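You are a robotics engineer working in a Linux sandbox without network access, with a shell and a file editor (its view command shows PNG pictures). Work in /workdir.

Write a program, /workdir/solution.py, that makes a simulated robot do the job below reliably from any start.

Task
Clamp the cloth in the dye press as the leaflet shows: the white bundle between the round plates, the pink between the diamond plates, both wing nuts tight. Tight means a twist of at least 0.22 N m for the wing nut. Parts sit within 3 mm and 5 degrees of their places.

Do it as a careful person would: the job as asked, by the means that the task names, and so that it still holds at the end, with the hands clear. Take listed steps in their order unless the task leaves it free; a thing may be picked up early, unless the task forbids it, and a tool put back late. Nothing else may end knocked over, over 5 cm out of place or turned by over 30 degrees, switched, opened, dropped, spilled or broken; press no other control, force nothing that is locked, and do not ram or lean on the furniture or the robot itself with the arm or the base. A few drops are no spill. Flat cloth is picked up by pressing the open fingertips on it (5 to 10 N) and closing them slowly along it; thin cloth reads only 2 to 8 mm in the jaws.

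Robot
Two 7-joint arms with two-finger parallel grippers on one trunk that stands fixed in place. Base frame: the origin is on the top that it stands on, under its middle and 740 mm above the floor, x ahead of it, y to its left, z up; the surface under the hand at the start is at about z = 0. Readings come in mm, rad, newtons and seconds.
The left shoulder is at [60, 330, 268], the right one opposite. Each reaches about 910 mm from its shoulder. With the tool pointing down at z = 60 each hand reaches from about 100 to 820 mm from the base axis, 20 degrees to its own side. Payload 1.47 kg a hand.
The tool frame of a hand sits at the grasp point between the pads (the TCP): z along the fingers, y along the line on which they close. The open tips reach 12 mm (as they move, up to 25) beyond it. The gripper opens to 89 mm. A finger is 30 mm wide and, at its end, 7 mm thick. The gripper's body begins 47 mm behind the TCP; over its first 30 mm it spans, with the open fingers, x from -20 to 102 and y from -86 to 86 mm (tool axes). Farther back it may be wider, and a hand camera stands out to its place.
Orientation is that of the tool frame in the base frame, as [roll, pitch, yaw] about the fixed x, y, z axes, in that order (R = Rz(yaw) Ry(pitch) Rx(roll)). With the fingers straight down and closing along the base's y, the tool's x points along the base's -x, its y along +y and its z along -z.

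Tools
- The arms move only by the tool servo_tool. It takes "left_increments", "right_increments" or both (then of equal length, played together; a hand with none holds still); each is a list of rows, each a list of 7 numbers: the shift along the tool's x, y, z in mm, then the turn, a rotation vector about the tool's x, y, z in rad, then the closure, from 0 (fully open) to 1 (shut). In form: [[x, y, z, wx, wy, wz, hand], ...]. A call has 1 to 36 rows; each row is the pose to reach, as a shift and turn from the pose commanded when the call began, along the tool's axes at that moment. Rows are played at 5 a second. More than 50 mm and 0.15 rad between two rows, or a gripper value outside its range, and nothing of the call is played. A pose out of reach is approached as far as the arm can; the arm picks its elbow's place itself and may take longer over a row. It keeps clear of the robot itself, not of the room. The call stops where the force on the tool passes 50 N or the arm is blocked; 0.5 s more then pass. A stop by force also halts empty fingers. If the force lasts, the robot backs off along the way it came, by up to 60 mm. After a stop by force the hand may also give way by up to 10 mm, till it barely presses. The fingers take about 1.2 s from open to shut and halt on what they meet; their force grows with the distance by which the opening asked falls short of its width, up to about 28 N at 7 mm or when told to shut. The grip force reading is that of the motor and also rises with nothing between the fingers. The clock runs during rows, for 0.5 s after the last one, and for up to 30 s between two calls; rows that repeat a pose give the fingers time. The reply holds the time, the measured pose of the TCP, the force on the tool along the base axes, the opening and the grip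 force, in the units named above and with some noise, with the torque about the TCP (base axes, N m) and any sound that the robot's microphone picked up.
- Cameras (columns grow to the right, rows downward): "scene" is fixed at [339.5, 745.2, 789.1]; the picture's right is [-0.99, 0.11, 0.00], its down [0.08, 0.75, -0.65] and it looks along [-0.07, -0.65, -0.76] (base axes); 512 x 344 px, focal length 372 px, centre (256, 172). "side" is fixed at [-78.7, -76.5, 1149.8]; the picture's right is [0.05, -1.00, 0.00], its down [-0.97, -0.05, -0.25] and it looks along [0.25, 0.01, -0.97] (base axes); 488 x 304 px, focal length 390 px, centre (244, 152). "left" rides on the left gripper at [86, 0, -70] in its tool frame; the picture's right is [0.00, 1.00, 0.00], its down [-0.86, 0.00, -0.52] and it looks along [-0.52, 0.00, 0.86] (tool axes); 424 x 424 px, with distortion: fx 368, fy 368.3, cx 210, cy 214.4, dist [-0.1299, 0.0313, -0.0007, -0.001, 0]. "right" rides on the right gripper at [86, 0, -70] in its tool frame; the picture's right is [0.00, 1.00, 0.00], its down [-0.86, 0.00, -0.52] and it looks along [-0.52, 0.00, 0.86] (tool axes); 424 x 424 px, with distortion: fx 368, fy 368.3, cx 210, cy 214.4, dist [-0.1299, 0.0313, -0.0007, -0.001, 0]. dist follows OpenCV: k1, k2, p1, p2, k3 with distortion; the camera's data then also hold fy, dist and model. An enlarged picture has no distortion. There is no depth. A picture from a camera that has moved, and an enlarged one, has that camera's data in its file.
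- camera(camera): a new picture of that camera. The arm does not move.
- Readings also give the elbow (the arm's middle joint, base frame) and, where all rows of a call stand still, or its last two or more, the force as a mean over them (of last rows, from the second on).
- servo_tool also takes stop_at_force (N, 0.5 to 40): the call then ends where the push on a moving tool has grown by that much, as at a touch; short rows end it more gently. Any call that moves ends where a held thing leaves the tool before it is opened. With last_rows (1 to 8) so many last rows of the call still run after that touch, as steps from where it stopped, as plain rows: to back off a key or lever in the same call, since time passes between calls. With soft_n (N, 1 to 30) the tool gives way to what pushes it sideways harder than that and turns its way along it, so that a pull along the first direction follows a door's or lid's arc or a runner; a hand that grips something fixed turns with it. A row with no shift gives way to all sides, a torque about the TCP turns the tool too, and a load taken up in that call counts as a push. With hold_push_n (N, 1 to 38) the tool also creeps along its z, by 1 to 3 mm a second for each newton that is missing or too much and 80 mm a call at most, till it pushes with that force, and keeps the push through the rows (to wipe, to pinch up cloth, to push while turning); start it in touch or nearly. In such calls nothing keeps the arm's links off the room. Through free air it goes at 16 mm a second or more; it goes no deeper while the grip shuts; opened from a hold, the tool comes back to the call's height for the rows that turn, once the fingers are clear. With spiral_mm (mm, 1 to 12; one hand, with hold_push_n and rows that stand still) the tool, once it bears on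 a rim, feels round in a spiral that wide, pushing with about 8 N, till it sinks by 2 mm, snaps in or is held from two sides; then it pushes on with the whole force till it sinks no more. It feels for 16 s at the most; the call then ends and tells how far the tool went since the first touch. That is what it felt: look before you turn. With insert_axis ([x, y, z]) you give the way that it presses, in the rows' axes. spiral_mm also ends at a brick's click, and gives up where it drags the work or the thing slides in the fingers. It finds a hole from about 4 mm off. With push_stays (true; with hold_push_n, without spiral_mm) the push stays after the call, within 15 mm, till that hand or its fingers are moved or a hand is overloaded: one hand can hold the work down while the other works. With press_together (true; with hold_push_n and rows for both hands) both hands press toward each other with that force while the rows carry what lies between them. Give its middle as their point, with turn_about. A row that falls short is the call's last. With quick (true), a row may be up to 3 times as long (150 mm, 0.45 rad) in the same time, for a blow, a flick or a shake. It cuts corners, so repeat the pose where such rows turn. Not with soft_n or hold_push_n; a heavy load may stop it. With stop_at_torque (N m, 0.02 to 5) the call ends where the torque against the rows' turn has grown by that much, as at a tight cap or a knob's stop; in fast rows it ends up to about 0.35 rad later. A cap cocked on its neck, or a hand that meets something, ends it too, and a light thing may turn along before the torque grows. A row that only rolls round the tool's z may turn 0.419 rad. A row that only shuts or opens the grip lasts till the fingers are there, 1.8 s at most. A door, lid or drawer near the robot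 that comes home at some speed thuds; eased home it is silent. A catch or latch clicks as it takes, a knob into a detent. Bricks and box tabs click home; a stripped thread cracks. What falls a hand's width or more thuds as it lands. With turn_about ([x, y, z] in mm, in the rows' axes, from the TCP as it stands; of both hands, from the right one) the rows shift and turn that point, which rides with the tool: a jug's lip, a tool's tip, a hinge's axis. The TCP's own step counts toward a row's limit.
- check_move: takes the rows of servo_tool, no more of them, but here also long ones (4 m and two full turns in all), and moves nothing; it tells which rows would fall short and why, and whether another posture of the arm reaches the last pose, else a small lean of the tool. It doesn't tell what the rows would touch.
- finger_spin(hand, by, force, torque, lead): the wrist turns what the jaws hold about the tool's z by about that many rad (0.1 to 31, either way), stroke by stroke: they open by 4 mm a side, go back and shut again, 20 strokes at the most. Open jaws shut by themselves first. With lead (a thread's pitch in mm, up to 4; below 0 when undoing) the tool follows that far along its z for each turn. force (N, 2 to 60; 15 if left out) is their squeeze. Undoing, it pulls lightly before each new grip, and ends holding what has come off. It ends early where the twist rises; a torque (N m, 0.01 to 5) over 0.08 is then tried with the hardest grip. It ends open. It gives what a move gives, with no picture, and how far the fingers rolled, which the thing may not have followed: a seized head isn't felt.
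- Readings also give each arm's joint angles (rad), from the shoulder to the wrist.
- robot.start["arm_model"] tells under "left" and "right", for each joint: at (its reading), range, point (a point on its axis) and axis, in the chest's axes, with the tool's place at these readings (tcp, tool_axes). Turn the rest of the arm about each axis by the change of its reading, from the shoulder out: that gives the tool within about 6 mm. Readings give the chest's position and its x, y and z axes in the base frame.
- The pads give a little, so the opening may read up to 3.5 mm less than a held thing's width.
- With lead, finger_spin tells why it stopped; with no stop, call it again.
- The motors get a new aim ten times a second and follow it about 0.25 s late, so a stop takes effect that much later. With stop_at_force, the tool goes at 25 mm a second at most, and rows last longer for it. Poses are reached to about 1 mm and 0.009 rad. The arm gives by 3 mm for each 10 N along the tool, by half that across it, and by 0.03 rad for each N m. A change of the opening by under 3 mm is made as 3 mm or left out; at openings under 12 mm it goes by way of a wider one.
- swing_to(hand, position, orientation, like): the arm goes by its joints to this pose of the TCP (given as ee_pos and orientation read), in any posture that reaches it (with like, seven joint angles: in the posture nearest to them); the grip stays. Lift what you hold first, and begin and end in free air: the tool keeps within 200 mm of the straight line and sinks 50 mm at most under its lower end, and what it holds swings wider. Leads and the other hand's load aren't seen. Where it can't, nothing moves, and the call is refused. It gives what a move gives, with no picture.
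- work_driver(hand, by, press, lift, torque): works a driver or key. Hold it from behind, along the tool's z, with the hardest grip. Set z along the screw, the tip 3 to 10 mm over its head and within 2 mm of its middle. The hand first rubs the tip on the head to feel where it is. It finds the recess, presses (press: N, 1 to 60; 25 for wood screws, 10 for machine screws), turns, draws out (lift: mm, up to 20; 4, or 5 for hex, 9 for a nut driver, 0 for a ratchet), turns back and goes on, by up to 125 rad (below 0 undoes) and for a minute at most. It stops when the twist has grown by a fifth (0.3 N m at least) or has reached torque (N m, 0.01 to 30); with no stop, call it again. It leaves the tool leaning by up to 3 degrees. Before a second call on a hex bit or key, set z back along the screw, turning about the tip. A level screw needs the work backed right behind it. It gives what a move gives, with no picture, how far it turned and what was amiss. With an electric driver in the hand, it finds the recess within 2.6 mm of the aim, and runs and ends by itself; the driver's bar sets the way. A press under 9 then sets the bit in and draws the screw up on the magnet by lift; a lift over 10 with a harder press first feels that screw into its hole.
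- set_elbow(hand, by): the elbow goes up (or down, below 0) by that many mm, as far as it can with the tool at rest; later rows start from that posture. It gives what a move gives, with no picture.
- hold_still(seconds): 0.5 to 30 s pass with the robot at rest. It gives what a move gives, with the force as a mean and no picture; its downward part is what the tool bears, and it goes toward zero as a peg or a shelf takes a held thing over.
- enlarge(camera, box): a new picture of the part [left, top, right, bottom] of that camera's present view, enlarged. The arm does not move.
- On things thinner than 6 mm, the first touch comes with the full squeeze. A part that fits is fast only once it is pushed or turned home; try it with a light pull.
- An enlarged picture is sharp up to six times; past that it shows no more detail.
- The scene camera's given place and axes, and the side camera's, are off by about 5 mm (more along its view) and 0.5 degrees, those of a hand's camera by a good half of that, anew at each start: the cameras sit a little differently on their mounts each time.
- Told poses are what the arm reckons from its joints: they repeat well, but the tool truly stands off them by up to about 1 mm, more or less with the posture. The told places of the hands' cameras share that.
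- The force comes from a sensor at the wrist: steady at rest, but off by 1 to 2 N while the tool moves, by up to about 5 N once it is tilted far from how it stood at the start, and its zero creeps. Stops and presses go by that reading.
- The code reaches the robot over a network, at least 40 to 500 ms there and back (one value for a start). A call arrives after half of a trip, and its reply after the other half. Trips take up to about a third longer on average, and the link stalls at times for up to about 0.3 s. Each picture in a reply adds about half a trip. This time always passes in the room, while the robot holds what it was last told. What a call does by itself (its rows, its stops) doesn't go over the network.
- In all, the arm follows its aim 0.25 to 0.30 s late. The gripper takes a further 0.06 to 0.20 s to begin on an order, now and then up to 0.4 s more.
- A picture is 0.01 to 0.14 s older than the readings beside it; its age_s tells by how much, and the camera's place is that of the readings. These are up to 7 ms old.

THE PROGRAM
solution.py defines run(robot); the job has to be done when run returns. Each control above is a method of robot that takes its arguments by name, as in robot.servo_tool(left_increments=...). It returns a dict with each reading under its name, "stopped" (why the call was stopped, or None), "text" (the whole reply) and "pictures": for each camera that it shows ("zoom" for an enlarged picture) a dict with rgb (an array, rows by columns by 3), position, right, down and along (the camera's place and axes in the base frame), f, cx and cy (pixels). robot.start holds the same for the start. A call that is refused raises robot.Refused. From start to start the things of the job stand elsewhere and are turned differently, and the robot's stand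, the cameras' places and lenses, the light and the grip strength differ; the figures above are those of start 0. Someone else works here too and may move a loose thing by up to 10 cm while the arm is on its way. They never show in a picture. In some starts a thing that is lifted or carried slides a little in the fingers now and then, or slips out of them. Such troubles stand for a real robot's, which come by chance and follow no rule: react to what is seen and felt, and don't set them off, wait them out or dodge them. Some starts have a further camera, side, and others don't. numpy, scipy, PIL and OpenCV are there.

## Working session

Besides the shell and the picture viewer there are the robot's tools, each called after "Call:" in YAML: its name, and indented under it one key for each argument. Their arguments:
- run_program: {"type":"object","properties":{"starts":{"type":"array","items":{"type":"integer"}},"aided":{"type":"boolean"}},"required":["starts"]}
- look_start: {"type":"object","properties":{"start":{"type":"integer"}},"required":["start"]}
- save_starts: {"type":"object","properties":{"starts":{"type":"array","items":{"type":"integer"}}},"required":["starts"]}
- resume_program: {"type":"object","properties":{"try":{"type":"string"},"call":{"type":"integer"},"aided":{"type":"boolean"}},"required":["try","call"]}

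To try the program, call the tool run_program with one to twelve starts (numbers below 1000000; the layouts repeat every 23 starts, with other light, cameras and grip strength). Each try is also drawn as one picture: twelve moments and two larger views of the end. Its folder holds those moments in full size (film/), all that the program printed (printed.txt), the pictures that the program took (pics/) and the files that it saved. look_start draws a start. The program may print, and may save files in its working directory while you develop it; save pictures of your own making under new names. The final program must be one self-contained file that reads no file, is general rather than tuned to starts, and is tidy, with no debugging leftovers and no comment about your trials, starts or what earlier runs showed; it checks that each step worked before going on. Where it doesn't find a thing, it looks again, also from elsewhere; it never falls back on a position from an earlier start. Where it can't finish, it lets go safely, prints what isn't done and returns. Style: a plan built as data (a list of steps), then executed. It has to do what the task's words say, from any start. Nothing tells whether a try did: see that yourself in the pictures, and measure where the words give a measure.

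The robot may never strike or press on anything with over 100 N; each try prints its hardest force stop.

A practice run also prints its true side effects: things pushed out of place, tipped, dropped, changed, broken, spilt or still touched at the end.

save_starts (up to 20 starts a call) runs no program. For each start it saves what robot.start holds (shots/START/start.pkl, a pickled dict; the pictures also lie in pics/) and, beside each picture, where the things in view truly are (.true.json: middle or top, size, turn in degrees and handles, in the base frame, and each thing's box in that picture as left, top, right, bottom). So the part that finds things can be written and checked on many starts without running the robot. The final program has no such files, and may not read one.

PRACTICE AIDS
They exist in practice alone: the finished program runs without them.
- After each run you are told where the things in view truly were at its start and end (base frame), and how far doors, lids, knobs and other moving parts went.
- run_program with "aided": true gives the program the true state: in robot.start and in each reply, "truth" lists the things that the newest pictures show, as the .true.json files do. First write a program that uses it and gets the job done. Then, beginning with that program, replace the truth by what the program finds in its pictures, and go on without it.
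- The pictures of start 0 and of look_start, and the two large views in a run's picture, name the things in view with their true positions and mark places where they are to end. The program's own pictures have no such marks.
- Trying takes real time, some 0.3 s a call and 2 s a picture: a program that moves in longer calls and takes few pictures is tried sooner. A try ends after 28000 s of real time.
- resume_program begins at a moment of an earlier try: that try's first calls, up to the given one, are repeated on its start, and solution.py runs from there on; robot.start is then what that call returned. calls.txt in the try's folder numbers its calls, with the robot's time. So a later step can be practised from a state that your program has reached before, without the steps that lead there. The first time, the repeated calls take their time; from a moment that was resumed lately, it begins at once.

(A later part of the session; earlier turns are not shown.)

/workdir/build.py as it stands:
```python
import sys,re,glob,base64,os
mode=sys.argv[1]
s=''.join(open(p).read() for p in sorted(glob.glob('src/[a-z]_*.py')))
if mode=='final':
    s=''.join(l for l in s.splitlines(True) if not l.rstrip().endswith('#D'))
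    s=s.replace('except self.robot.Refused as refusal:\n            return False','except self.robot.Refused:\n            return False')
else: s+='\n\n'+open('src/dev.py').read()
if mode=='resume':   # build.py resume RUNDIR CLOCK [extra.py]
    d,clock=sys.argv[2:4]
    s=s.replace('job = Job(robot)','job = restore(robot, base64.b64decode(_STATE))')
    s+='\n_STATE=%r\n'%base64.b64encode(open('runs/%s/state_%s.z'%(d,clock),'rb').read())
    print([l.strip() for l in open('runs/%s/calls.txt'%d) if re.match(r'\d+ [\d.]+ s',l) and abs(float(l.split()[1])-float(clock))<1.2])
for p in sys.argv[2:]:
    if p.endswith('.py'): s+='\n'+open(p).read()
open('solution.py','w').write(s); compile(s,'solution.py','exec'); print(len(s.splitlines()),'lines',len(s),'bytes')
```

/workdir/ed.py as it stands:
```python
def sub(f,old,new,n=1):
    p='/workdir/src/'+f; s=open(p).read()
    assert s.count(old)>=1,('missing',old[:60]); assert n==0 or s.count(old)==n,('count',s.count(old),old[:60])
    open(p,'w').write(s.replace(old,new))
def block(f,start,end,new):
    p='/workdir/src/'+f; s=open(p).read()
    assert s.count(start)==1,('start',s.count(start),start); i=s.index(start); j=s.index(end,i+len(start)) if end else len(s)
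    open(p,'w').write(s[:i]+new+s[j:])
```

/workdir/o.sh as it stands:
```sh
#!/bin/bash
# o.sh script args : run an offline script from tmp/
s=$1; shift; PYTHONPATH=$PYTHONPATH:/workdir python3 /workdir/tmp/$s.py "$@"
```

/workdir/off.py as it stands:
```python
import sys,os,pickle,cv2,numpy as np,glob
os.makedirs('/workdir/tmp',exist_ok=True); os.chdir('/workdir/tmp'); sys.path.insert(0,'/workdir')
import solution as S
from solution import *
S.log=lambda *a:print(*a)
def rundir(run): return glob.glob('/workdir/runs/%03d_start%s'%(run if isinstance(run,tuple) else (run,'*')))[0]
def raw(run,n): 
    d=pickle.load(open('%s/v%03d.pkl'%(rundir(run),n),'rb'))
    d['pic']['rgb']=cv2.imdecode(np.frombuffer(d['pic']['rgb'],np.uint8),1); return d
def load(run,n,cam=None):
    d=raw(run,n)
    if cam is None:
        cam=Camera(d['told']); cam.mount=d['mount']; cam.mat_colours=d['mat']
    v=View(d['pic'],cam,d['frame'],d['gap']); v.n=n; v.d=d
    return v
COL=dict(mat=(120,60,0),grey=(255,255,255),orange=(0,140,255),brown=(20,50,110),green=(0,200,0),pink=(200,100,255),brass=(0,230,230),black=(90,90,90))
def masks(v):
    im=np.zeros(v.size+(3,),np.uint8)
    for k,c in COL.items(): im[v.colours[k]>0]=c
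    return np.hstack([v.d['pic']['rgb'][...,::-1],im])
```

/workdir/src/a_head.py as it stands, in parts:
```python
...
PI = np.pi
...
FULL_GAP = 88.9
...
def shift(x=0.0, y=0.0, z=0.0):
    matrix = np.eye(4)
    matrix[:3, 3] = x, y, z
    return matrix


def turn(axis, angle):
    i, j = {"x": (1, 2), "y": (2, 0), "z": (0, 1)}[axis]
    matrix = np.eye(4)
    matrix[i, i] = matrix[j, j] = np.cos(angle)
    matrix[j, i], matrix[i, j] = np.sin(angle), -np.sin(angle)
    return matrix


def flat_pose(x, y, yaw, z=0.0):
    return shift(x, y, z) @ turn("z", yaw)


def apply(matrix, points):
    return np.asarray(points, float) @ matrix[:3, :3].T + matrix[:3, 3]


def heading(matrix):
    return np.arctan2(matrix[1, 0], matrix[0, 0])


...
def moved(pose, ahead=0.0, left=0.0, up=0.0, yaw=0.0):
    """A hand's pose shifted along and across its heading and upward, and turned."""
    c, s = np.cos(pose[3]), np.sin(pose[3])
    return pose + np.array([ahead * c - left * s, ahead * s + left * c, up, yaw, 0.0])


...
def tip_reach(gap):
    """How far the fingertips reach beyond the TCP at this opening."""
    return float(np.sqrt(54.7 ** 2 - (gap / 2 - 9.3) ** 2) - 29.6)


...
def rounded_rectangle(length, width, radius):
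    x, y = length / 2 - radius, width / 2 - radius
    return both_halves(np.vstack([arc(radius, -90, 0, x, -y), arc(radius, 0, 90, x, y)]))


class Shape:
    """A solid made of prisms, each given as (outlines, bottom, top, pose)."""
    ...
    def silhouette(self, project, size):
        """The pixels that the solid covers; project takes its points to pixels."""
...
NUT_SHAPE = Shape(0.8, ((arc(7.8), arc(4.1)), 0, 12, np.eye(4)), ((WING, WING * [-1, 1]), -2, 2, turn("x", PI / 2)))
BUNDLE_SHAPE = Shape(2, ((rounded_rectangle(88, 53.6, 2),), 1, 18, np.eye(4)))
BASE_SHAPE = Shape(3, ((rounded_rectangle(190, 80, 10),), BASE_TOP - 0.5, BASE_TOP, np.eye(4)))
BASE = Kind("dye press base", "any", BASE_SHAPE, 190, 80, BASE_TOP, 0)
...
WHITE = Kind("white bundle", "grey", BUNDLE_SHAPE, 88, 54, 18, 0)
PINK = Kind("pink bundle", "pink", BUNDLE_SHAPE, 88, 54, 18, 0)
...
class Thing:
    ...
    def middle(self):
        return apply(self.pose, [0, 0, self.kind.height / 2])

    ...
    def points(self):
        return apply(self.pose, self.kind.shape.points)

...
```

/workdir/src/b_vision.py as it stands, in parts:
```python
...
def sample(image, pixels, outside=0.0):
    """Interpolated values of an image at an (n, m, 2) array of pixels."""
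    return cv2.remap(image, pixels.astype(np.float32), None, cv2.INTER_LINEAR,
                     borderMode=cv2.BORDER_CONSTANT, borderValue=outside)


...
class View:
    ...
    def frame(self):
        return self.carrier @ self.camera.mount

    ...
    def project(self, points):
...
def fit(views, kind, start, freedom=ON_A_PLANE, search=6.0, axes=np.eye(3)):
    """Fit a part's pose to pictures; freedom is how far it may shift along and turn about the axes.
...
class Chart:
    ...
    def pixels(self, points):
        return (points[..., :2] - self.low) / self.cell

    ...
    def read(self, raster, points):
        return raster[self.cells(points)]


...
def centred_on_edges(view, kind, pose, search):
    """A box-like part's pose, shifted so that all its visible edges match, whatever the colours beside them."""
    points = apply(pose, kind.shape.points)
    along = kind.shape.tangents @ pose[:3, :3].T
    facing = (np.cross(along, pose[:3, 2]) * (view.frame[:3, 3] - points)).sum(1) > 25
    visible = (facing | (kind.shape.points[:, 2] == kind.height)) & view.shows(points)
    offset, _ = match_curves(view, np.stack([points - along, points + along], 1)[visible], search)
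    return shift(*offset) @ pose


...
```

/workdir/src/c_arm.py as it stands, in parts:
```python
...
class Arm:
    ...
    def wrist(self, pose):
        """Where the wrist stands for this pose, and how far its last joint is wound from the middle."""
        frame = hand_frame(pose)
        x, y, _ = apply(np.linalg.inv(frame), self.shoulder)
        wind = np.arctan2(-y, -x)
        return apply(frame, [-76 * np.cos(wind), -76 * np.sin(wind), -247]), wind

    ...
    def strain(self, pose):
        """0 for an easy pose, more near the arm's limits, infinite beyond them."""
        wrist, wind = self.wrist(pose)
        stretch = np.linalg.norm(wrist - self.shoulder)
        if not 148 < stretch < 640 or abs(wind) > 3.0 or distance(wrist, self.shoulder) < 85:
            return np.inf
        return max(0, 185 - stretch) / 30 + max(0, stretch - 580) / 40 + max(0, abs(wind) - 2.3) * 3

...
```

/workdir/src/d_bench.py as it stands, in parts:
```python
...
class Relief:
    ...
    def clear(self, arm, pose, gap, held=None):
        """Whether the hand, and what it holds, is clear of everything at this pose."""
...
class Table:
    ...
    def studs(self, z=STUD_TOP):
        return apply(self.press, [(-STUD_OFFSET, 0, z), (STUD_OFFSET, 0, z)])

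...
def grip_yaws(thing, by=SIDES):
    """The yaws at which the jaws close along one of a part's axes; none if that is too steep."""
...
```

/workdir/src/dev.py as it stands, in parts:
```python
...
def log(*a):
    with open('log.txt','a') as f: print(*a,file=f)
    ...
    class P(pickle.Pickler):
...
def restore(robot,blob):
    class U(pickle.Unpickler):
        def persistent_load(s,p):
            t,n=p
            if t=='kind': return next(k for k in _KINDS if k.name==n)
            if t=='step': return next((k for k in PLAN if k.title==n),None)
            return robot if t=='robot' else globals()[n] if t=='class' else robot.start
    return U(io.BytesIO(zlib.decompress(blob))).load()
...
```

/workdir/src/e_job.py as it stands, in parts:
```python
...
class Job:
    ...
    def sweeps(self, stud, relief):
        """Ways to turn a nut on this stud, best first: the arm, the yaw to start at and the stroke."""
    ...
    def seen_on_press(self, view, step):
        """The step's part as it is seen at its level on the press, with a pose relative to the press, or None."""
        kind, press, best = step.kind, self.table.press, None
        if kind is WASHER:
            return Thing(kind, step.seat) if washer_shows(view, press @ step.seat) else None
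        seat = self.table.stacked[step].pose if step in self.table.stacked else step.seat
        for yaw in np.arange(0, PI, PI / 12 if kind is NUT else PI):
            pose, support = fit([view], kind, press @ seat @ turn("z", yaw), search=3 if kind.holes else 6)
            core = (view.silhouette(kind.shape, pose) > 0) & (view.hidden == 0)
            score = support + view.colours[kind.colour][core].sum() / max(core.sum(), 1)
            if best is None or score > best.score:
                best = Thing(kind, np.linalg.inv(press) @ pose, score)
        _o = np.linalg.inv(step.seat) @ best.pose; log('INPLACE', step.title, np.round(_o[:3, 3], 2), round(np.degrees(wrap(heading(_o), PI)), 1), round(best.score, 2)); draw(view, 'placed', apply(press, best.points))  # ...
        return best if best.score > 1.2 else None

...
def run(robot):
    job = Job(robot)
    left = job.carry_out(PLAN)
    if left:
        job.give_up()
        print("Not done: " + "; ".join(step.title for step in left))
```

```bash
cd /workdir; cat tmp/x2.py; grep -n 'POSE\|VIEW' runs/017_start4/log.txt | tail -40; cat tmp/m2.py tmp/b2.py
```

```text
def run(robot):
    job=Job(robot); job.survey(None)
    for kind in (PINK,WHITE):
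        t=job.table.of_kind(kind)[0]
        arm=job.arms[0] if t.middle[1]>0 else job.arms[1]
        job.use(arm)
        for k in range(4):
            pose=np.array([*t.middle[:2],60,heading(t.pose)+k*PI/2,-0.3]); pose=moved(pose,ahead=-20)
            far=at_height(pose,170)
            if job.cost(arm,[pose,far],FULL_GAP,job.table.relief())<9 and job.can_visit(arm,[far,pose]):
                job.travel(arm,far); arm.move(pose); v=arm.look(around(t.points,5)); p,_=fit([v],kind,t.pose); log('POSE',kind.name,v.n,p[:2,3],heading(p)); arm.move(far)
5:VIEW 1 left 10.3
8:VIEW 2 left 18.9
13:VIEW 3 left 26.2
26:VIEW 4 left 33.5
34:VIEW 5 left 43.8
47:VIEW 6 right 55.8
50:VIEW 7 right 64.2
56:VIEW 8 right 71.4
69:VIEW 9 right 78.3
79:VIEW 10 right 88.4
92:VIEW 11 right 102.0
93:POSE pink bundle 11 [ 241.28203582 -394.88730207] 2.3353195138911453
99:VIEW 12 right 111.4
100:POSE pink bundle 12 [ 241.59135803 -394.22266897] 2.3346224676053615
108:VIEW 13 left 124.6
109:POSE white bundle 13 [291.51429724 321.104305  ] -0.03223286770990367
115:VIEW 14 left 134.0
116:POSE white bundle 14 [292.23798559 319.95026227] -0.03145939446665005
122:VIEW 15 left 143.7
123:POSE white bundle 15 [292.72048661 320.56240218] -0.02840981292288513
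from off import *
import sys
ims=[]
for a in sys.argv[3:]:
    r,s,n=map(int,a.split(','))
    im=cv2.resize(raw((r,s),n)['pic']['rgb'][...,::-1],(424,424)); cv2.putText(im,a,(5,15),0,0.5,(0,255,255)); ims.append(im)
c=int(sys.argv[2])
while len(ims)%c: ims.append(0*ims[0])
cv2.imwrite('/workdir/my/'+sys.argv[1],np.vstack([np.hstack(ims[i:i+c]) for i in range(0,len(ims),c)]))
from off import *
import re
S.log=lambda *a:None
ims=[]
def draw(v,name,pts):
    p=v.project(pts); c=p.mean(0); r=np.ptp(p,axis=0).max()*0.62
    s=330/(2*r); M=np.array([[s,0,-s*(c[0]-r)],[0,s,-s*(c[1]-r)]])
    im=cv2.warpAffine(v.d['pic']['rgb'][...,::-1].copy(),M,(330,330),flags=cv2.INTER_CUBIC)
    for u in p: cv2.circle(im,tuple(np.round(M@np.r_[u,1]).astype(int).tolist()),1,(255,0,0),-1)
    ims.append(im)
S.draw=draw
num=lambda s:[float(x) for x in re.findall(r'-?\d+\.?\d*',s)]
for r in ((14,4),(14,12),(16,11),(16,22),(16,6),(13,20)):
    for l in open(rundir(r)+'/log.txt'):
        if l.startswith('VIEW'): n=int(l.split()[1])
        if l.startswith('PRESS'): x,y,a=num(l)[:3]; P=flat_pose(x,y,np.radians(a))
        if l.startswith('INPLACE') and 'bundle' in l:
            k,z=(WHITE,20) if 'white' in l else (PINK,56); v=load(r,n)
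            p,s=fit([v],k,P@shift(z=z),search=6); q=centred_on_edges(v,k,p,5)
            o=[np.linalg.inv(P)@m for m in (p,q)]
            print(r,n,k.name,'old',num(l)[:2],'fit',np.round(o[0][:2,3],1),round(np.degrees(heading(o[0])),1),'edges',np.round(o[1][:2,3],1),'world',np.round(q[:2,3]-P[:2,3],1))
ims=ims[::2][:10]
while len(ims)%5: ims.append(0*ims[0])
cv2.imwrite('/workdir/my/s1.png',np.vstack([np.hstack(ims[i:i+5]) for i in range(0,len(ims),5)]))
```

```bash
cd /workdir; ./o.sh m2 b.png 3 17,4,11 17,4,12 17,4,13 17,4,14 17,4,15; python3 - <<'E'
import pickle
d=pickle.load(open('/workdir/runs/017_start4/v011.pkl','rb'))
print([t for t in d['truth'] if 'bundle' in t['name']] if isinstance(d['truth'],list) else d['truth'])
d=pickle.load(open('/workdir/runs/017_start4/v013.pkl','rb'))
print([t for t in d['truth'] if 'bundle' in t['name']] if isinstance(d['truth'],list) else d['truth'])
E
```

```text
[{'name': 'white cloth bundle', 'centre': [294.0, 321.0, 9.0], 'size': [88.0, 54.0, 18.0], 'yaw': 178.0, 'tilt': 0, 'foot_top_z': [0.0, 18.0]}, {'name': 'pink cloth bundle', 'centre': [242.0, -395.0, 9.0], 'size': [88.0, 54.0, 18.0], 'yaw': 134.0, 'tilt': 0, 'foot_top_z': [0.0, 18.0]}]
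[{'name': 'white cloth bundle', 'centre': [294.0, 321.0, 9.0], 'size': [88.0, 54.0, 18.0], 'yaw': 178.0, 'tilt': 0, 'foot_top_z': [0.0, 18.0]}, {'name': 'pink cloth bundle', 'centre': [242.0, -395.0, 9.0], 'size': [88.0, 54.0, 18.0], 'yaw': 134.0, 'tilt': 0, 'foot_top_z': [0.0, 18.0]}]
```

View /workdir/my/b.png

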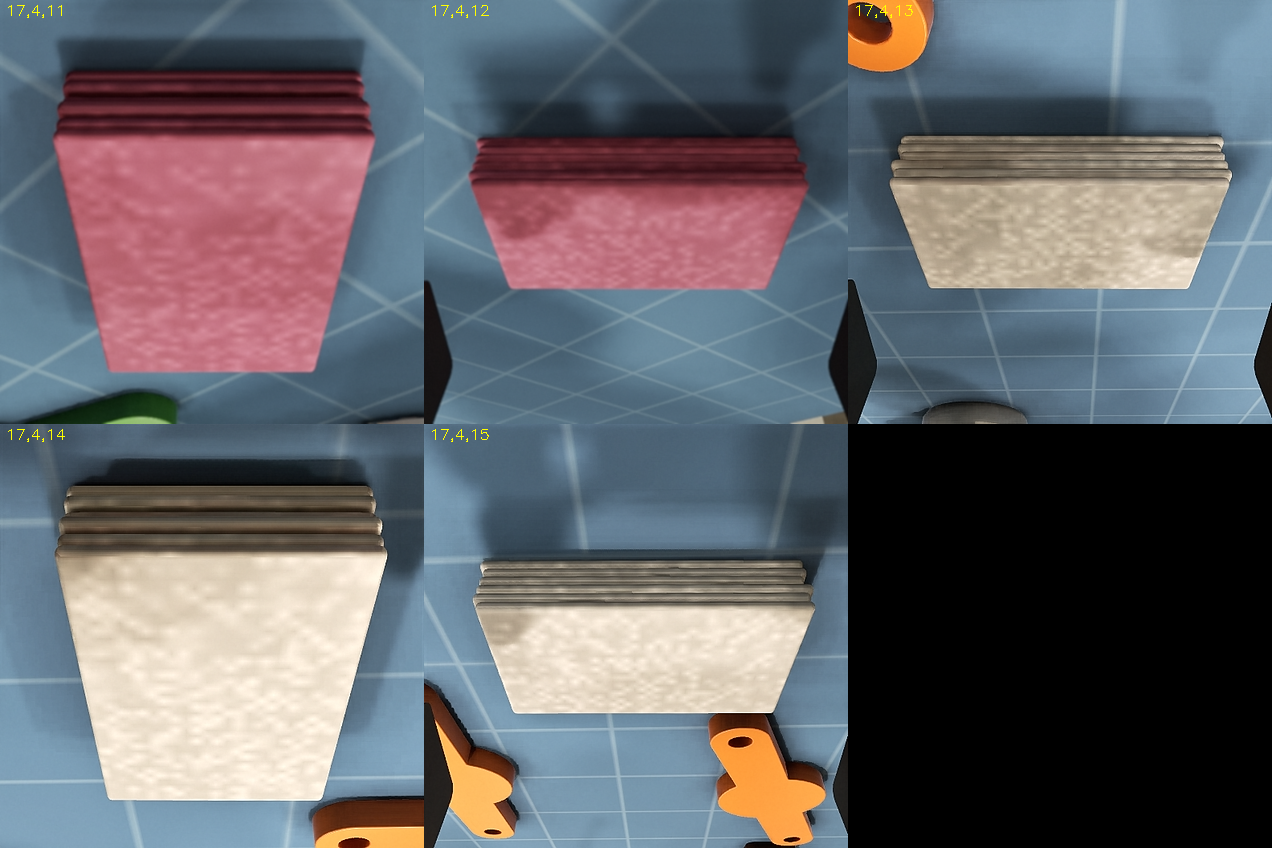

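```bash
cd /workdir; cat > tmp/b3.py <<'E'
from off import *
rows=[]
T={11:(241.5,-394.6,2.335),12:(241.5,-394.6,2.335),13:(293,320.6,PI-0.031),14:(293,320.6,PI-0.031),15:(293,320.6,PI-0.031)}
for n in (12,13,15,11,14):
    v=load((17,4),n); P=flat_pose(*T[n]); cam=apply(np.linalg.inv(P),v.frame[:3,3]); print(n,np.round(cam))
    u,z=np.meshgrid(np.arange(-50,50,0.08),np.arange(21,-2,-0.16))
    if abs(cam[1])>abs(cam[0]): pts=np.dstack([u,0*u+np.sign(cam[1])*26,z])
    else: pts=np.dstack([0*u+np.sign(cam[0])*42.5,u,z])
    im=sample(v.d['pic']['rgb'][...,::-1].copy(),v.project(apply(P,pts)))
    for x in (-44,-42,42,44,-27,27,-26,26): im[::4,int((x+50)/0.08)]=(0,255,255)
    rows.append(im)
    # top face extents
    x,y=np.meshgrid(np.arange(-50,50,0.1),np.arange(-32,32,0.1))
    top=sample(v.rgb,v.project(apply(P,np.dstack([x,y,0*x+17]))))
    gx=np.linalg.norm(np.diff(top[150:-150].mean(0),axis=0),axis=1); gy=np.linalg.norm(np.diff(top[:,200:-200].mean(1),axis=0),axis=1)
    print('  top x',-50+.1*np.argmax(gx[:130]),-50+.1*(870+np.argmax(gx[870:])),'y',-32+.1*np.argmax(gy[:100]),-32+.1*(540+np.argmax(gy[540:])))
cv2.imwrite('/workdir/my/b.png',np.vstack(rows))
E
./o.sh b3
```

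```text
12 [  -0. -121.   98.]
  top x -44.4 41.80000000000001 y -25.4 28.1
13 [ -0. 122.  99.]
  top x -43.1 42.900000000000006 y -28.5 26.900000000000006
15 [   0. -123.  100.]
  top x -44.3 41.60000000000001 y -31.5 27.900000000000006
11 [-122.   -1.   97.]
  top x -43.5 43.30000000000001 y -26.6 27.300000000000004
14 [-122.   -2.  100.]
  top x -42.5 44.60000000000001 y -26.4 27.700000000000003
```

View /workdir/my/b.png

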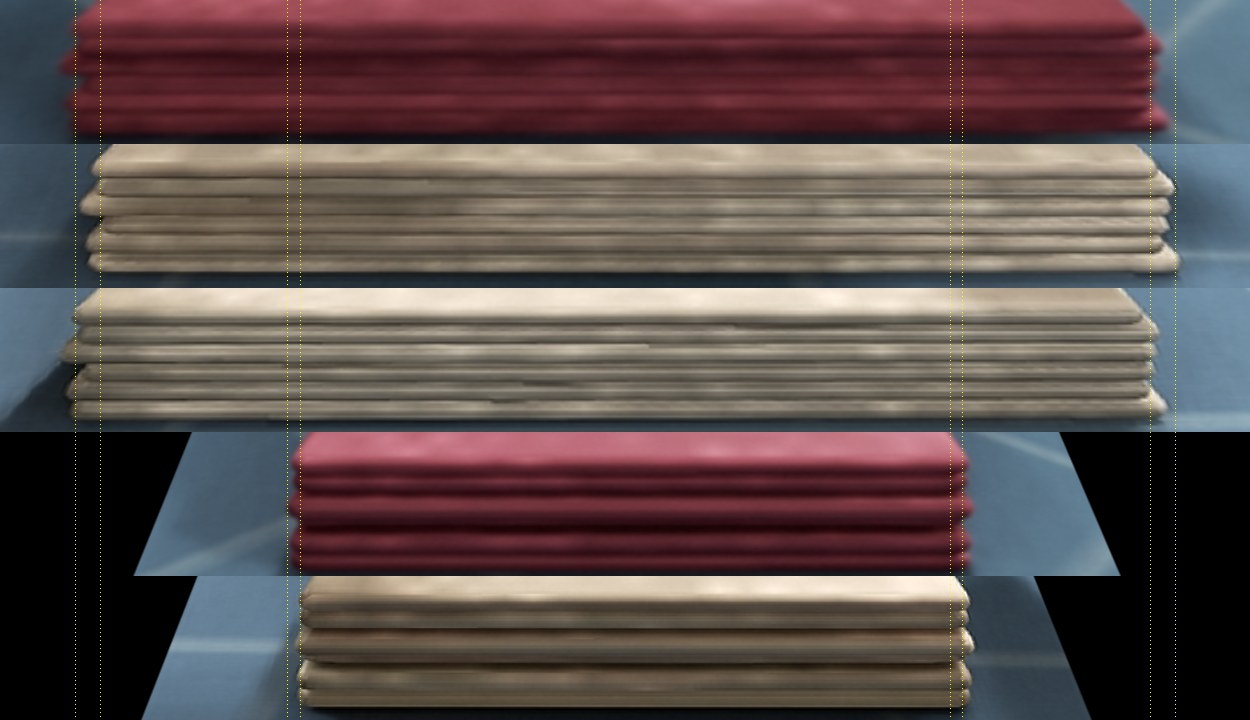

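```bash
cd /workdir; cat > tmp/e1.py <<'E'
from ed import *
sub('a_head.py','BUNDLE_SHAPE = Shape(2, ((rounded_rectangle(88, 53.6, 2),), 1, 18, np.eye(4)))','BUNDLE_SHAPE = Shape(2, ((rounded_rectangle(86.4, 53.4, 1.5),), 1, 17, np.eye(4)))')
sub('b_vision.py','(kind.shape.points[:, 2] == kind.height)','(kind.shape.points[:, 2] > kind.height / 2)')
E
PYTHONPATH=. python3 tmp/e1.py; python3 build.py dev; ./o.sh b2; for r in 014_start4 014_start12 016_start11 016_start22 016_start6 013_start20; do ls runs/$r | grep -v '^v\|^d\|^state'; done | sort | uniq -c
```

```text
1942 lines 97132 bytes
(14, 4) 19 white bundle old [-0.27, -0.06] fit [-1.3 -0.1] 0.3 edges [-1.  -0.2] world [-0.7 -0.7]
(14, 4) 33 pink bundle old [0.36, -0.0] fit [1.3 0.1] 0.0 edges [ 1.1 -0. ] world [0.9 0.6]
(14, 12) 27 white bundle old [-0.97, -0.0] fit [ 0.1 -0.1] -0.2 edges [ 0.4 -0.2] world [0.1 0.4]
(14, 12) 39 pink bundle old [1.59, 0.14] fit [2.2 0.2] 0.0 edges [1.6 0.2] world [-0.6  1.5]
(16, 11) 19 white bundle old [-3.56, 0.01] fit [0.6 0. ] -0.1 edges [0.5 0. ] world [0.5 0.1]
(16, 11) 20 white bundle old [-3.5, 0.06] fit [-2.6  0.1] -0.2 edges [0.5 0.1] world [0.5 0.1]
(16, 11) 22 white bundle old [-2.4, -0.47] fit [ 2.  -0.5] -0.5 edges [ 1.9 -0.5] world [ 1.9 -0.2]
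(16, 11) 23 white bundle old [-2.69, -0.42] fit [ 1.6 -0.5] -0.3 edges [ 1.5 -0.4] world [ 1.6 -0.2]
(16, 11) 25 white bundle old [-3.34, -0.69] fit [ 0.9 -0.7] -0.5 edges [ 0.8 -0.7] world [ 0.9 -0.6]
(16, 22) 25 white bundle old [-1.78, -0.97] fit [-0.9 -1.1] -1.0 edges [-1.2 -0.9] world [ 1.1 -1.1]
(16, 22) 26 white bundle old [-1.96, -1.0] fit [-1.1 -1.1] -0.8 edges [-1.4 -1. ] world [ 1.2 -1.2]
(16, 22) 28 white bundle old [-1.75, -0.68] fit [-0.9 -0.8] -0.2 edges [-1.2 -0.6] world [ 0.8 -1.1]
(16, 22) 29 white bundle old [-1.58, -0.7] fit [-0.7 -0.8] -0.1 edges [-1.1 -0.6] world [ 0.8 -1. ]
(16, 22) 41 pink bundle old [1.37, 0.28] fit [0.4 0.2] 0.7 edges [-0.2  0.3] world [-0.2 -0.2]
(16, 6) 29 white bundle old [-1.64, -0.16] fit [-0.5 -0.2] 0.2 edges [-0.4 -0.1] world [ 0.1 -0.4]
(16, 6) 45 pink bundle old [1.5, -0.25] fit [ 1.7 -0.2] 0.6 edges [-0.3 -0.4] world [ 0.4 -0.3]
(13, 20) 24 white bundle old [0.12, 0.89] fit [1.5 1.6] -0.1 edges [4.  1.5] world [-0.8  4.2]
(13, 20) 32 white bundle old [-1.27, -0.61] fit [ 0.1 -0.7] -0.1 edges [ 0.1 -0.6] world [0.6 0. ]
(13, 20) 50 pink bundle old [0.84, -0.22] fit [ 1.9 -0.1] -0.2 edges [ 1.7 -0.1] world [0.4 1.7]
      6 calls.txt
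      6 film
      6 film.png
      2 hunt014.pkl
      1 hunt018.pkl
      1 hunt020.pkl
      1 hunt025.pkl
      1 hunt054.pkl
      1 hunt068.pkl
      1 hunt077.pkl
      6 log.txt
      6 pics
      6 printed.txt
      6 relief.png
      6 solution.py
      6 table.pkl
```

```bash
cd /workdir; sed -i 's/ims=ims\[::2\]\[:10\]/ims=[ims[i] for i in (0,1,3,5,6,13,15,16,17,18)]/' tmp/b2.py; ./o.sh b2 >/dev/null
```

```text
(no output)
```

View /workdir/my/s1.png

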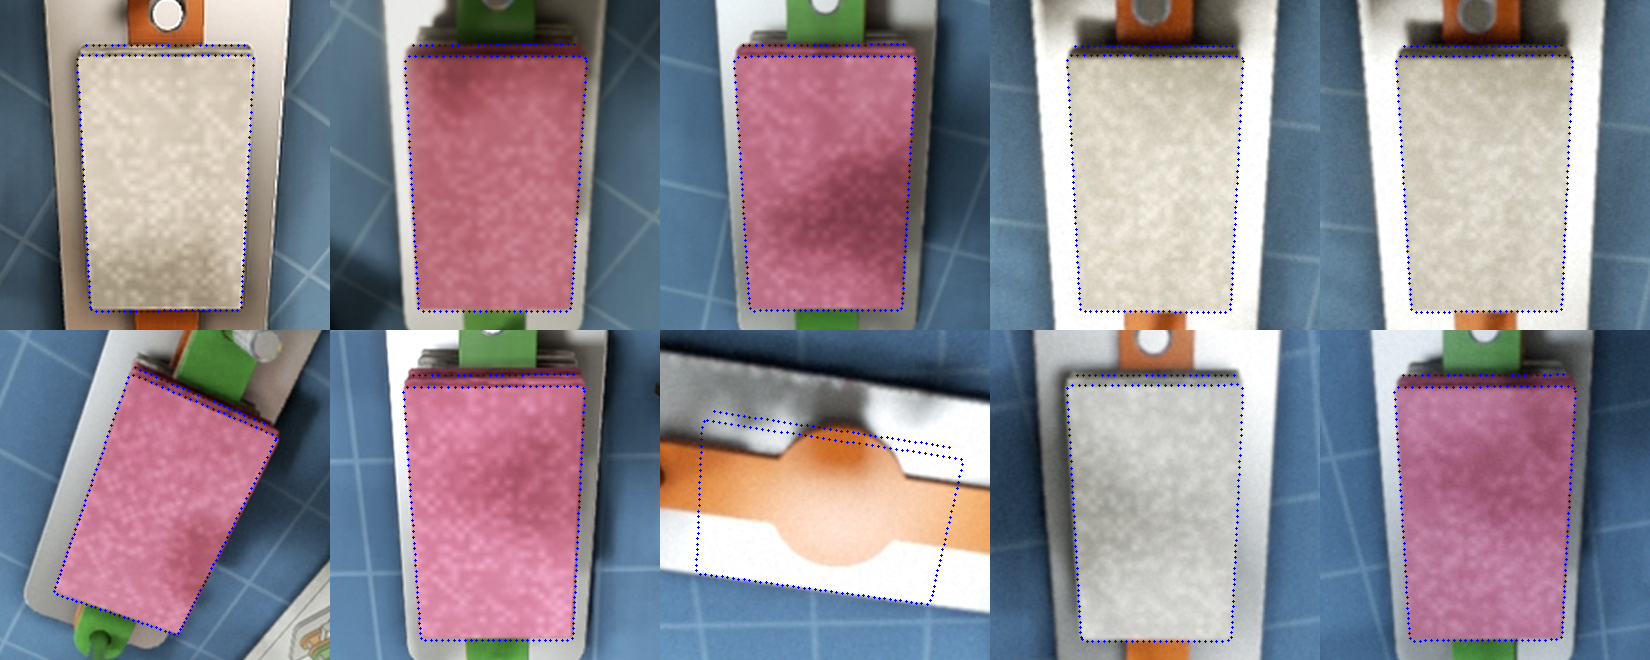

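```bash
cd /workdir; cat > tmp/b4.py <<'E'
from off import *
import re
last=[0]
def lg(*a):
    if a[0]=='stud': last[0]=a[2]
S.log=lg; S.draw=lambda *a:None
num=lambda s:[float(x) for x in re.findall(r'-?\d+\.?\d*',s)]
for r in ((14,4),(14,12),(16,11),(16,22),(16,6),(13,20)):
    for l in open(rundir(r)+'/log.txt'):
        if l.startswith('VIEW'): n=int(l.split()[1])
        if l.startswith('PRESS'): x,y,a=num(l)[:3]; P=flat_pose(x,y,np.radians(a))
        if l.startswith('INPLACE') and ('bundle' in l or 'first round' in l or 'first diamond' in l):
            k,z=(WHITE,20) if 'white' in l or 'round' in l else (PINK,56); v=load(r,n)
            p,s=fit([v],k,P@shift(z=z),search=6); q=centred_on_edges(v,k,p,5)
            core=(v.silhouette(k.shape,p)>0)&(v.hidden==0)
            print(r,n,l[8:22],'support %.2f share %.2f edge %.2f'%(s,v.colours[k.colour][core].mean(),last[0]))
        if l.startswith('INHAND') and 'bundle' in l:
            k=WHITE if 'white' in l else PINK; v=load(r,n); h=num(l); F=v.carrier
            H=shift(*(np.array(h[:3])-h[3:6]))@turn('y',PI)
            p,_=fit([v],k,F@H,(5,2,5,0,0,0.1),8.0,F[:3,:3]); p,s=fit([v],k,p,(5,2,5,0,0.05,0.1),3.0,F[:3,:3]); q=centred_on_edges(v,k,p,3)
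            print('      inhand old change',h[3:6],'new',np.round((np.linalg.inv(F)@p)[:3,3]-H[:3,3],1),'tilt',round(p[2,0],3),'edges',np.round((np.linalg.inv(F)@q)[:3,3]-H[:3,3],1),round(s,2),last[0])
E
./o.sh b4
```

```text
(14, 4) 15 first round pl support 0.21 share 0.47 edge 0.21
      inhand old change [-0.56, -0.02, 1.6] new [ 1.5  0.  -0.5] tilt -0.003 edges [ 1.5 -0.1 -0.5] 0.99 0.82
(14, 4) 19 white bundle [ support 0.97 share 0.99 edge 0.85
(14, 4) 27 first diamond  support 0.00 share 0.00 edge 0.39
      inhand old change [-0.39, -0.13, 1.36] new [ 1.6 -0.1 -0.7] tilt -0.001 edges [ 1.3 -0.1 -0.7] 1.0 0.71
(14, 4) 33 pink bundle [  support 0.99 share 0.99 edge 0.78
(14, 12) 15 first round pl support 0.36 share 0.36 edge 0.25
      inhand old change [-2.27, 0.44, 0.91] new [-0.3  0.5 -1.2] tilt 0.015 edges [-0.5  0.5 -1.2] 0.96 0.8
(14, 12) 27 white bundle [ support 0.89 share 1.00 edge 0.79
(14, 12) 35 first diamond  support 0.00 share 0.00 edge 0.49
      inhand old change [-1.58, 0.19, 1.18] new [ 0.4  0.2 -0.9] tilt -0.004 edges [ 0.3  0.2 -0.9] 1.0 0.8
(14, 12) 39 pink bundle [1 support 0.95 share 0.99 edge 0.76
(16, 11) 15 first round pl support 0.24 share 0.52 edge 0.24
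      inhand old change [-2.35, 0.27, 0.63] new [-1.1  0.2 -1. ] tilt -0.008 edges [-1.3  0.  -1. ] 0.99 0.73
(16, 11) 19 white bundle [ support 0.96 share 0.99 edge 0.79
(16, 11) 20 white bundle [ support 0.78 share 0.99 edge 0.79
      inhand old change [3.54, 0.15, 1.26] new [ 4.8 -0.  -0.4] tilt 0.005 edges [ 4.5 -0.2 -0.4] 0.99 0.72
(16, 11) 22 white bundle [ support 0.99 share 0.99 edge 0.80
(16, 11) 23 white bundle [ support 0.99 share 0.99 edge 0.80
      inhand old change [3.68, 0.17, 1.33] new [ 4.9  0.1 -0.4] tilt 0.002 edges [ 4.7  0.  -0.4] 0.97 0.73
(16, 11) 25 white bundle [ support 0.99 share 0.98 edge 0.80
(16, 22) 21 first round pl support 0.35 share 0.41 edge 0.33
      inhand old change [-0.17, -0.21, 0.67] new [ 1.  -0.2 -0.9] tilt 0.012 edges [ 0.7 -0.1 -0.9] 0.99 0.81
(16, 22) 25 white bundle [ support 1.00 share 1.00 edge 0.85
(16, 22) 26 white bundle [ support 1.00 share 1.00 edge 0.86
      inhand old change [1.84, -0.2, 0.97] new [ 3.  -0.2 -0.6] tilt 0.012 edges [ 2.6 -0.2 -0.6] 0.99 0.78
(16, 22) 28 white bundle [ support 0.99 share 1.00 edge 0.84
(16, 22) 29 white bundle [ support 1.00 share 1.00 edge 0.85
(16, 22) 37 first diamond  support 0.00 share 0.00 edge 0.44
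      inhand old change [-0.13, -0.19, 3.28] new [ 1.1 -0.2  1.6] tilt -0.019 edges [ 0.8 -0.2  1.6] 0.98 0.78
(16, 22) 41 pink bundle [1 support 0.92 share 1.00 edge 0.80
(16, 6) 17 first round pl support 0.19 share 0.37 edge 0.30
      inhand old change [-0.04, 0.16, 0.75] new [ 1.1  0.1 -0.8] tilt -0.002 edges [ 1.   0.1 -0.8] 0.99 0.83
(16, 6) 29 white bundle [ support 0.99 share 0.99 edge 0.81
(16, 6) 39 first diamond  support 0.00 share 0.00 edge 0.45
      inhand old change [-0.37, -0.49, 0.87] new [ 0.8 -0.5 -0.7] tilt 0.014 edges [ 0.4 -0.5 -0.7] 0.98 0.82
(16, 6) 45 pink bundle [  support 0.84 share 1.00 edge 0.75
(13, 20) 21 first round pl support 0.18 share 0.39 edge 0.16
(13, 20) 24 white bundle [ support 0.40 share 0.48 edge 0.36
      inhand old change [1.46, 0.02, 1.27] new [ 3.4  0.1 -0.9] tilt 0.008 edges [ 3.   0.  -0.9] 0.96 0.78
(13, 20) 32 white bundle [ support 0.99 share 1.00 edge 0.77
(13, 20) 46 first diamond  support 0.00 share 0.00 edge 0.45
      inhand old change [0.21, -0.43, 0.73] new [ 2.2 -0.5 -1.4] tilt -0.014 edges [ 2.1 -0.4 -1.4] 0.98 0.79
(13, 20) 50 pink bundle [  support 0.98 share 0.99 edge 0.75
```

```bash
cd /workdir; cat > tmp/e1.py <<'E'
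from ed import *
sub('e_job.py','''search=3 if kind.holes else 6)
''','''search=3 if kind.holes else 6)
            if not kind.holes:
                pose = centred_on_edges(view, kind, pose, 5.0)
''')
E
PYTHONPATH=. python3 tmp/e1.py; python3 build.py dev; cat >> off.py <<'E'
class Fake:
    class Refused(Exception): pass
    def __init__(s,start): s.start=pickle.load(open('/workdir/shots/%d/start.pkl'%start,'rb'))
    def check_move(s,**k): return dict(text='ok')
def state(run,clock=None):
    fs=sorted(glob.glob(rundir(run)+'/state_*.z'),key=lambda f:float(f.split('_')[-1][:-2]))
    f=fs[-1] if clock is None else rundir(run)+'/state_%s.z'%clock
    return S.restore(Fake(run[1]%23),open(f,'rb').read())
def show(relief,pts=(),box=(-100,500,-450,450),name='r.png',k=6):
    im=cv2.applyColorMap((np.sqrt(relief.heights)*14).clip(0,255).astype(np.uint8),cv2.COLORMAP_VIRIDIS)
    im=cv2.resize(im,None,fx=k,fy=k,interpolation=cv2.INTER_NEAREST)
    for p in pts: cv2.circle(im,tuple(np.round((relief.chart.pixels(np.array(p))+.5)*k).astype(int).tolist()),1,(0,0,255),-1)
    a=(relief.chart.pixels(np.array([box[0],box[2]]))*k).astype(int); b=(relief.chart.pixels(np.array([box[1],box[3]]))*k).astype(int)
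    im=im[a[1]:b[1],a[0]:b[0]].transpose(1,0,2)[::-1,::-1]
    if name: cv2.imwrite('/workdir/my/'+name,im)
    return im
E
cat > tmp/s1.py <<'E'
from off import *
ims=[]
for r in ((16,18),(16,23)):
    job=state(r); t=job.table; print(r,np.round(t.press[:2,3]),np.degrees(heading(t.press)),np.round(t.studs()))
    relief=t.relief(press=False)
    for s in t.studs(): print(' sweeps',[(a.side,round(y,2),round(k,2)) for a,y,k in job.sweeps(s,relief)])
    base=Thing(BASE,t.press)
    for arm,yaw in product(job.arms,grip_yaws(base)):
        for ahead in (-30,-19,-4,10):
            pose=moved(np.array([*base.middle[:2],tip_reach(BASE.width)+4,yaw,0.0]),ahead=ahead)
            print('  ',arm.side,round(yaw,2),ahead,arm.strain(pose),relief.clear(arm,pose,FULL_GAP),np.round(np.linalg.norm(arm.wrist(pose)[0]-arm.shoulder)),round(arm.wrist(pose)[1],2))
    ims.append(show(t.relief(),t.studs(),name=None,k=4))
cv2.imwrite('/workdir/my/r.png',np.hstack(ims))
E
./o.sh s1
```

```text
1944 lines 97226 bytes
(16, 18) [  95. -164.] 73.90163626794508 [[  76. -229.  118.]
 [ 113.  -98.  118.]]
 sweeps []
 sweeps [('left', np.float64(3.14), 3.14), ('left', np.float64(3.4), 3.14), ('left', np.float64(2.88), 3.14), ('left', np.float64(3.67), 3.14), ('left', np.float64(2.62), 3.14), ('left', np.float64(3.93), 3.14), ('right', np.float64(6.02), 3.14), ('right', np.float64(0.0), 3.14), ('right', np.float64(5.76), 3.14), ('right', np.float64(0.26), 3.14), ('right', np.float64(5.5), 3.14), ('right', np.float64(0.52), 3.14), ('right', np.float64(5.24), 3.14), ('left', np.float64(2.36), 3.14), ('left', np.float64(4.19), 3.14), ('right', np.float64(0.79), 3.14), ('right', np.float64(4.97), 3.14), ('left', np.float64(2.09), 3.14), ('left', np.float64(4.45), 3.14), ('right', np.float64(1.05), 3.14),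 ('right', np.float64(4.71), 3.14), ('left', np.float64(2.36), 1.57), ('left', np.float64(2.62), 1.57), ('left', np.float64(2.09), 1.57), ('left', np.float64(2.88), 1.57), ('left', np.float64(1.83), 1.57), ('left', np.float64(3.14), 1.57), ('left', np.float64(1.57), 1.57), ('left', np.float64(3.4), 1.57), ('right', np.float64(5.24), 1.57), ('left', np.float64(1.31), 1.57), ('left', np.float64(3.67), 1.57), ('right', np.float64(5.5), 1.57), ('right', np.float64(4.97), 1.57), ('left', np.float64(1.05), 1.57), ('left', np.float64(3.93), 1.57), ('right', np.float64(5.76), 1.57), ('right', np.float64(4.71), 1.57), ('right', np.float64(6.02), 1.57), ('right', np.float64(4.45), 1.57), ('right', np.float64(0.0), 1.57), ('right', np.float64(4.19), 1.57), ('right', np.float64(0.26), 1.57), ('right', np.float64(3.93), 1.57), ('right', np.float64(0.52), 1.57), ('right', np.float64(3.67), 1.57), ('left', np.float64(0.79), 1.57), ('left', np.float64(4.19), 1.57), ('right', np.float64(0.79), 1.57), ('right', np.float64(3.4), 1.57), ('left', np.float64(0.52), 1.57), ('left', np.float64(4.45), 1.57), ('right', np.float64(1.05), 1.57), ('right', np.float64(3.14), 1.57)]
   left 4.43 -30 1.4056075753489252 True 391.0 2.77
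   left 4.43 -19 1.4308266880917508 True 401.0 2.78
   left 4.43 -4 1.4635143194700158 True 415.0 2.79
   left 4.43 10 1.4923765860682474 True 428.0 2.8
   left 1.29 -30 0.0 False 447.0 -0.33
   left 1.29 -19 0.0 False 437.0 -0.34
   left 1.29 -4 0.0 True 422.0 -0.35
   left 1.29 10 0.0 True 409.0 -0.36
   right 4.43 -30 inf True 124.0 -0.06
   right 4.43 -19 inf True 113.0 -0.07
   right 4.43 -4 inf True 98.0 -0.07
   right 4.43 10 inf True 84.0 -0.08
   right 1.29 -30 inf False 64.0 3.05
   right 1.29 -19 inf False 75.0 3.06
   right 1.29 -4 inf True 90.0 3.06
   right 1.29 10 inf True 104.0 3.07
(16, 23) [158. -33.] -1.1219197276656063 [[ 90. -32. 118.]
 [226. -34. 118.]]
 sweeps []
 sweeps [('right', np.float64(5.76), 3.14), ('right', np.float64(6.02), 3.14), ('right', np.float64(5.5), 3.14), ('right', np.float64(0.0), 3.14), ('right', np.float64(5.24), 3.14), ('left', np.float64(3.67), 3.14), ('left', np.float64(3.4), 3.14), ('left', np.float64(3.93), 3.14), ('left', np.float64(3.14), 3.14), ('right', np.float64(0.26), 3.14), ('left', np.float64(4.19), 3.14), ('left', np.float64(2.88), 3.14), ('right', np.float64(4.97), 3.14), ('left', np.float64(4.45), 3.14), ('left', np.float64(2.62), 3.14), ('right', np.float64(0.52), 3.14), ('right', np.float64(4.71), 3.14), ('left', np.float64(4.71), 3.14), ('left', np.float64(2.36), 3.14), ('right', np.float64(0.79), 3.14), ('right', np.float64(4.45), 3.14), ('left', np.float64(4.97), 3.14), ('right', np.float64(4.97), 1.57), ('right', np.float64(5.24), 1.57), ('right', np.float64(4.71), 1.57), ('right', np.float64(5.5), 1.57), ('right', np.float64(4.45), 1.57), ('right', np.float64(5.76), 1.57), ('right', np.float64(4.19), 1.57), ('right', np.float64(6.02), 1.57), ('right', np.float64(3.93), 1.57), ('left', np.float64(2.88),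 1.57), ('left', np.float64(2.62), 1.57), ('right', np.float64(0.0), 1.57), ('right', np.float64(3.67), 1.57), ('left', np.float64(3.14), 1.57), ('left', np.float64(2.36), 1.57), ('left', np.float64(3.4), 1.57), ('left', np.float64(2.09), 1.57), ('left', np.float64(3.67), 1.57), ('left', np.float64(1.83), 1.57), ('left', np.float64(3.93), 1.57), ('left', np.float64(1.57), 1.57), ('right', np.float64(0.26), 1.57), ('left', np.float64(4.19), 1.57), ('left', np.float64(1.31), 1.57), ('right', np.float64(3.4), 1.57), ('left', np.float64(4.45), 1.57), ('left', np.float64(1.05), 1.57), ('right', np.float64(0.52), 1.57), ('right', np.float64(3.14), 1.57), ('left', np.float64(4.71), 1.57), ('left', np.float64(0.79), 1.57), ('right', np.float64(0.79), 1.57), ('right', np.float64(2.88), 1.57), ('left', np.float64(4.97), 1.57)]
   left 3.12 -30 0.0 False 309.0 1.21
   left 3.12 -19 0.0 False 306.0 1.24
   left 3.12 -4 0.0 False 301.0 1.28
   left 3.12 10 0.0 True 297.0 1.31
   left -0.02 -30 0.0 False 293.0 -1.78
   left -0.02 -19 0.0 False 295.0 -1.81
   left -0.02 -4 0.0 False 299.0 -1.84
   left -0.02 10 0.0 False 303.0 -1.88
   right 3.12 -30 0.0 False 247.0 -1.18
   right 3.12 -19 0.0 False 243.0 -1.21
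   right 3.12 -4 0.0 False 238.0 -1.26
   right 3.12 10 0.0 True 234.0 -1.3
   right -0.02 -30 0.0 False 229.0 1.78
   right -0.02 -19 0.0 False 232.0 1.81
   right -0.02 -4 0.0 False 236.0 1.86
   right -0.02 10 0.0 False 240.0 1.9
```

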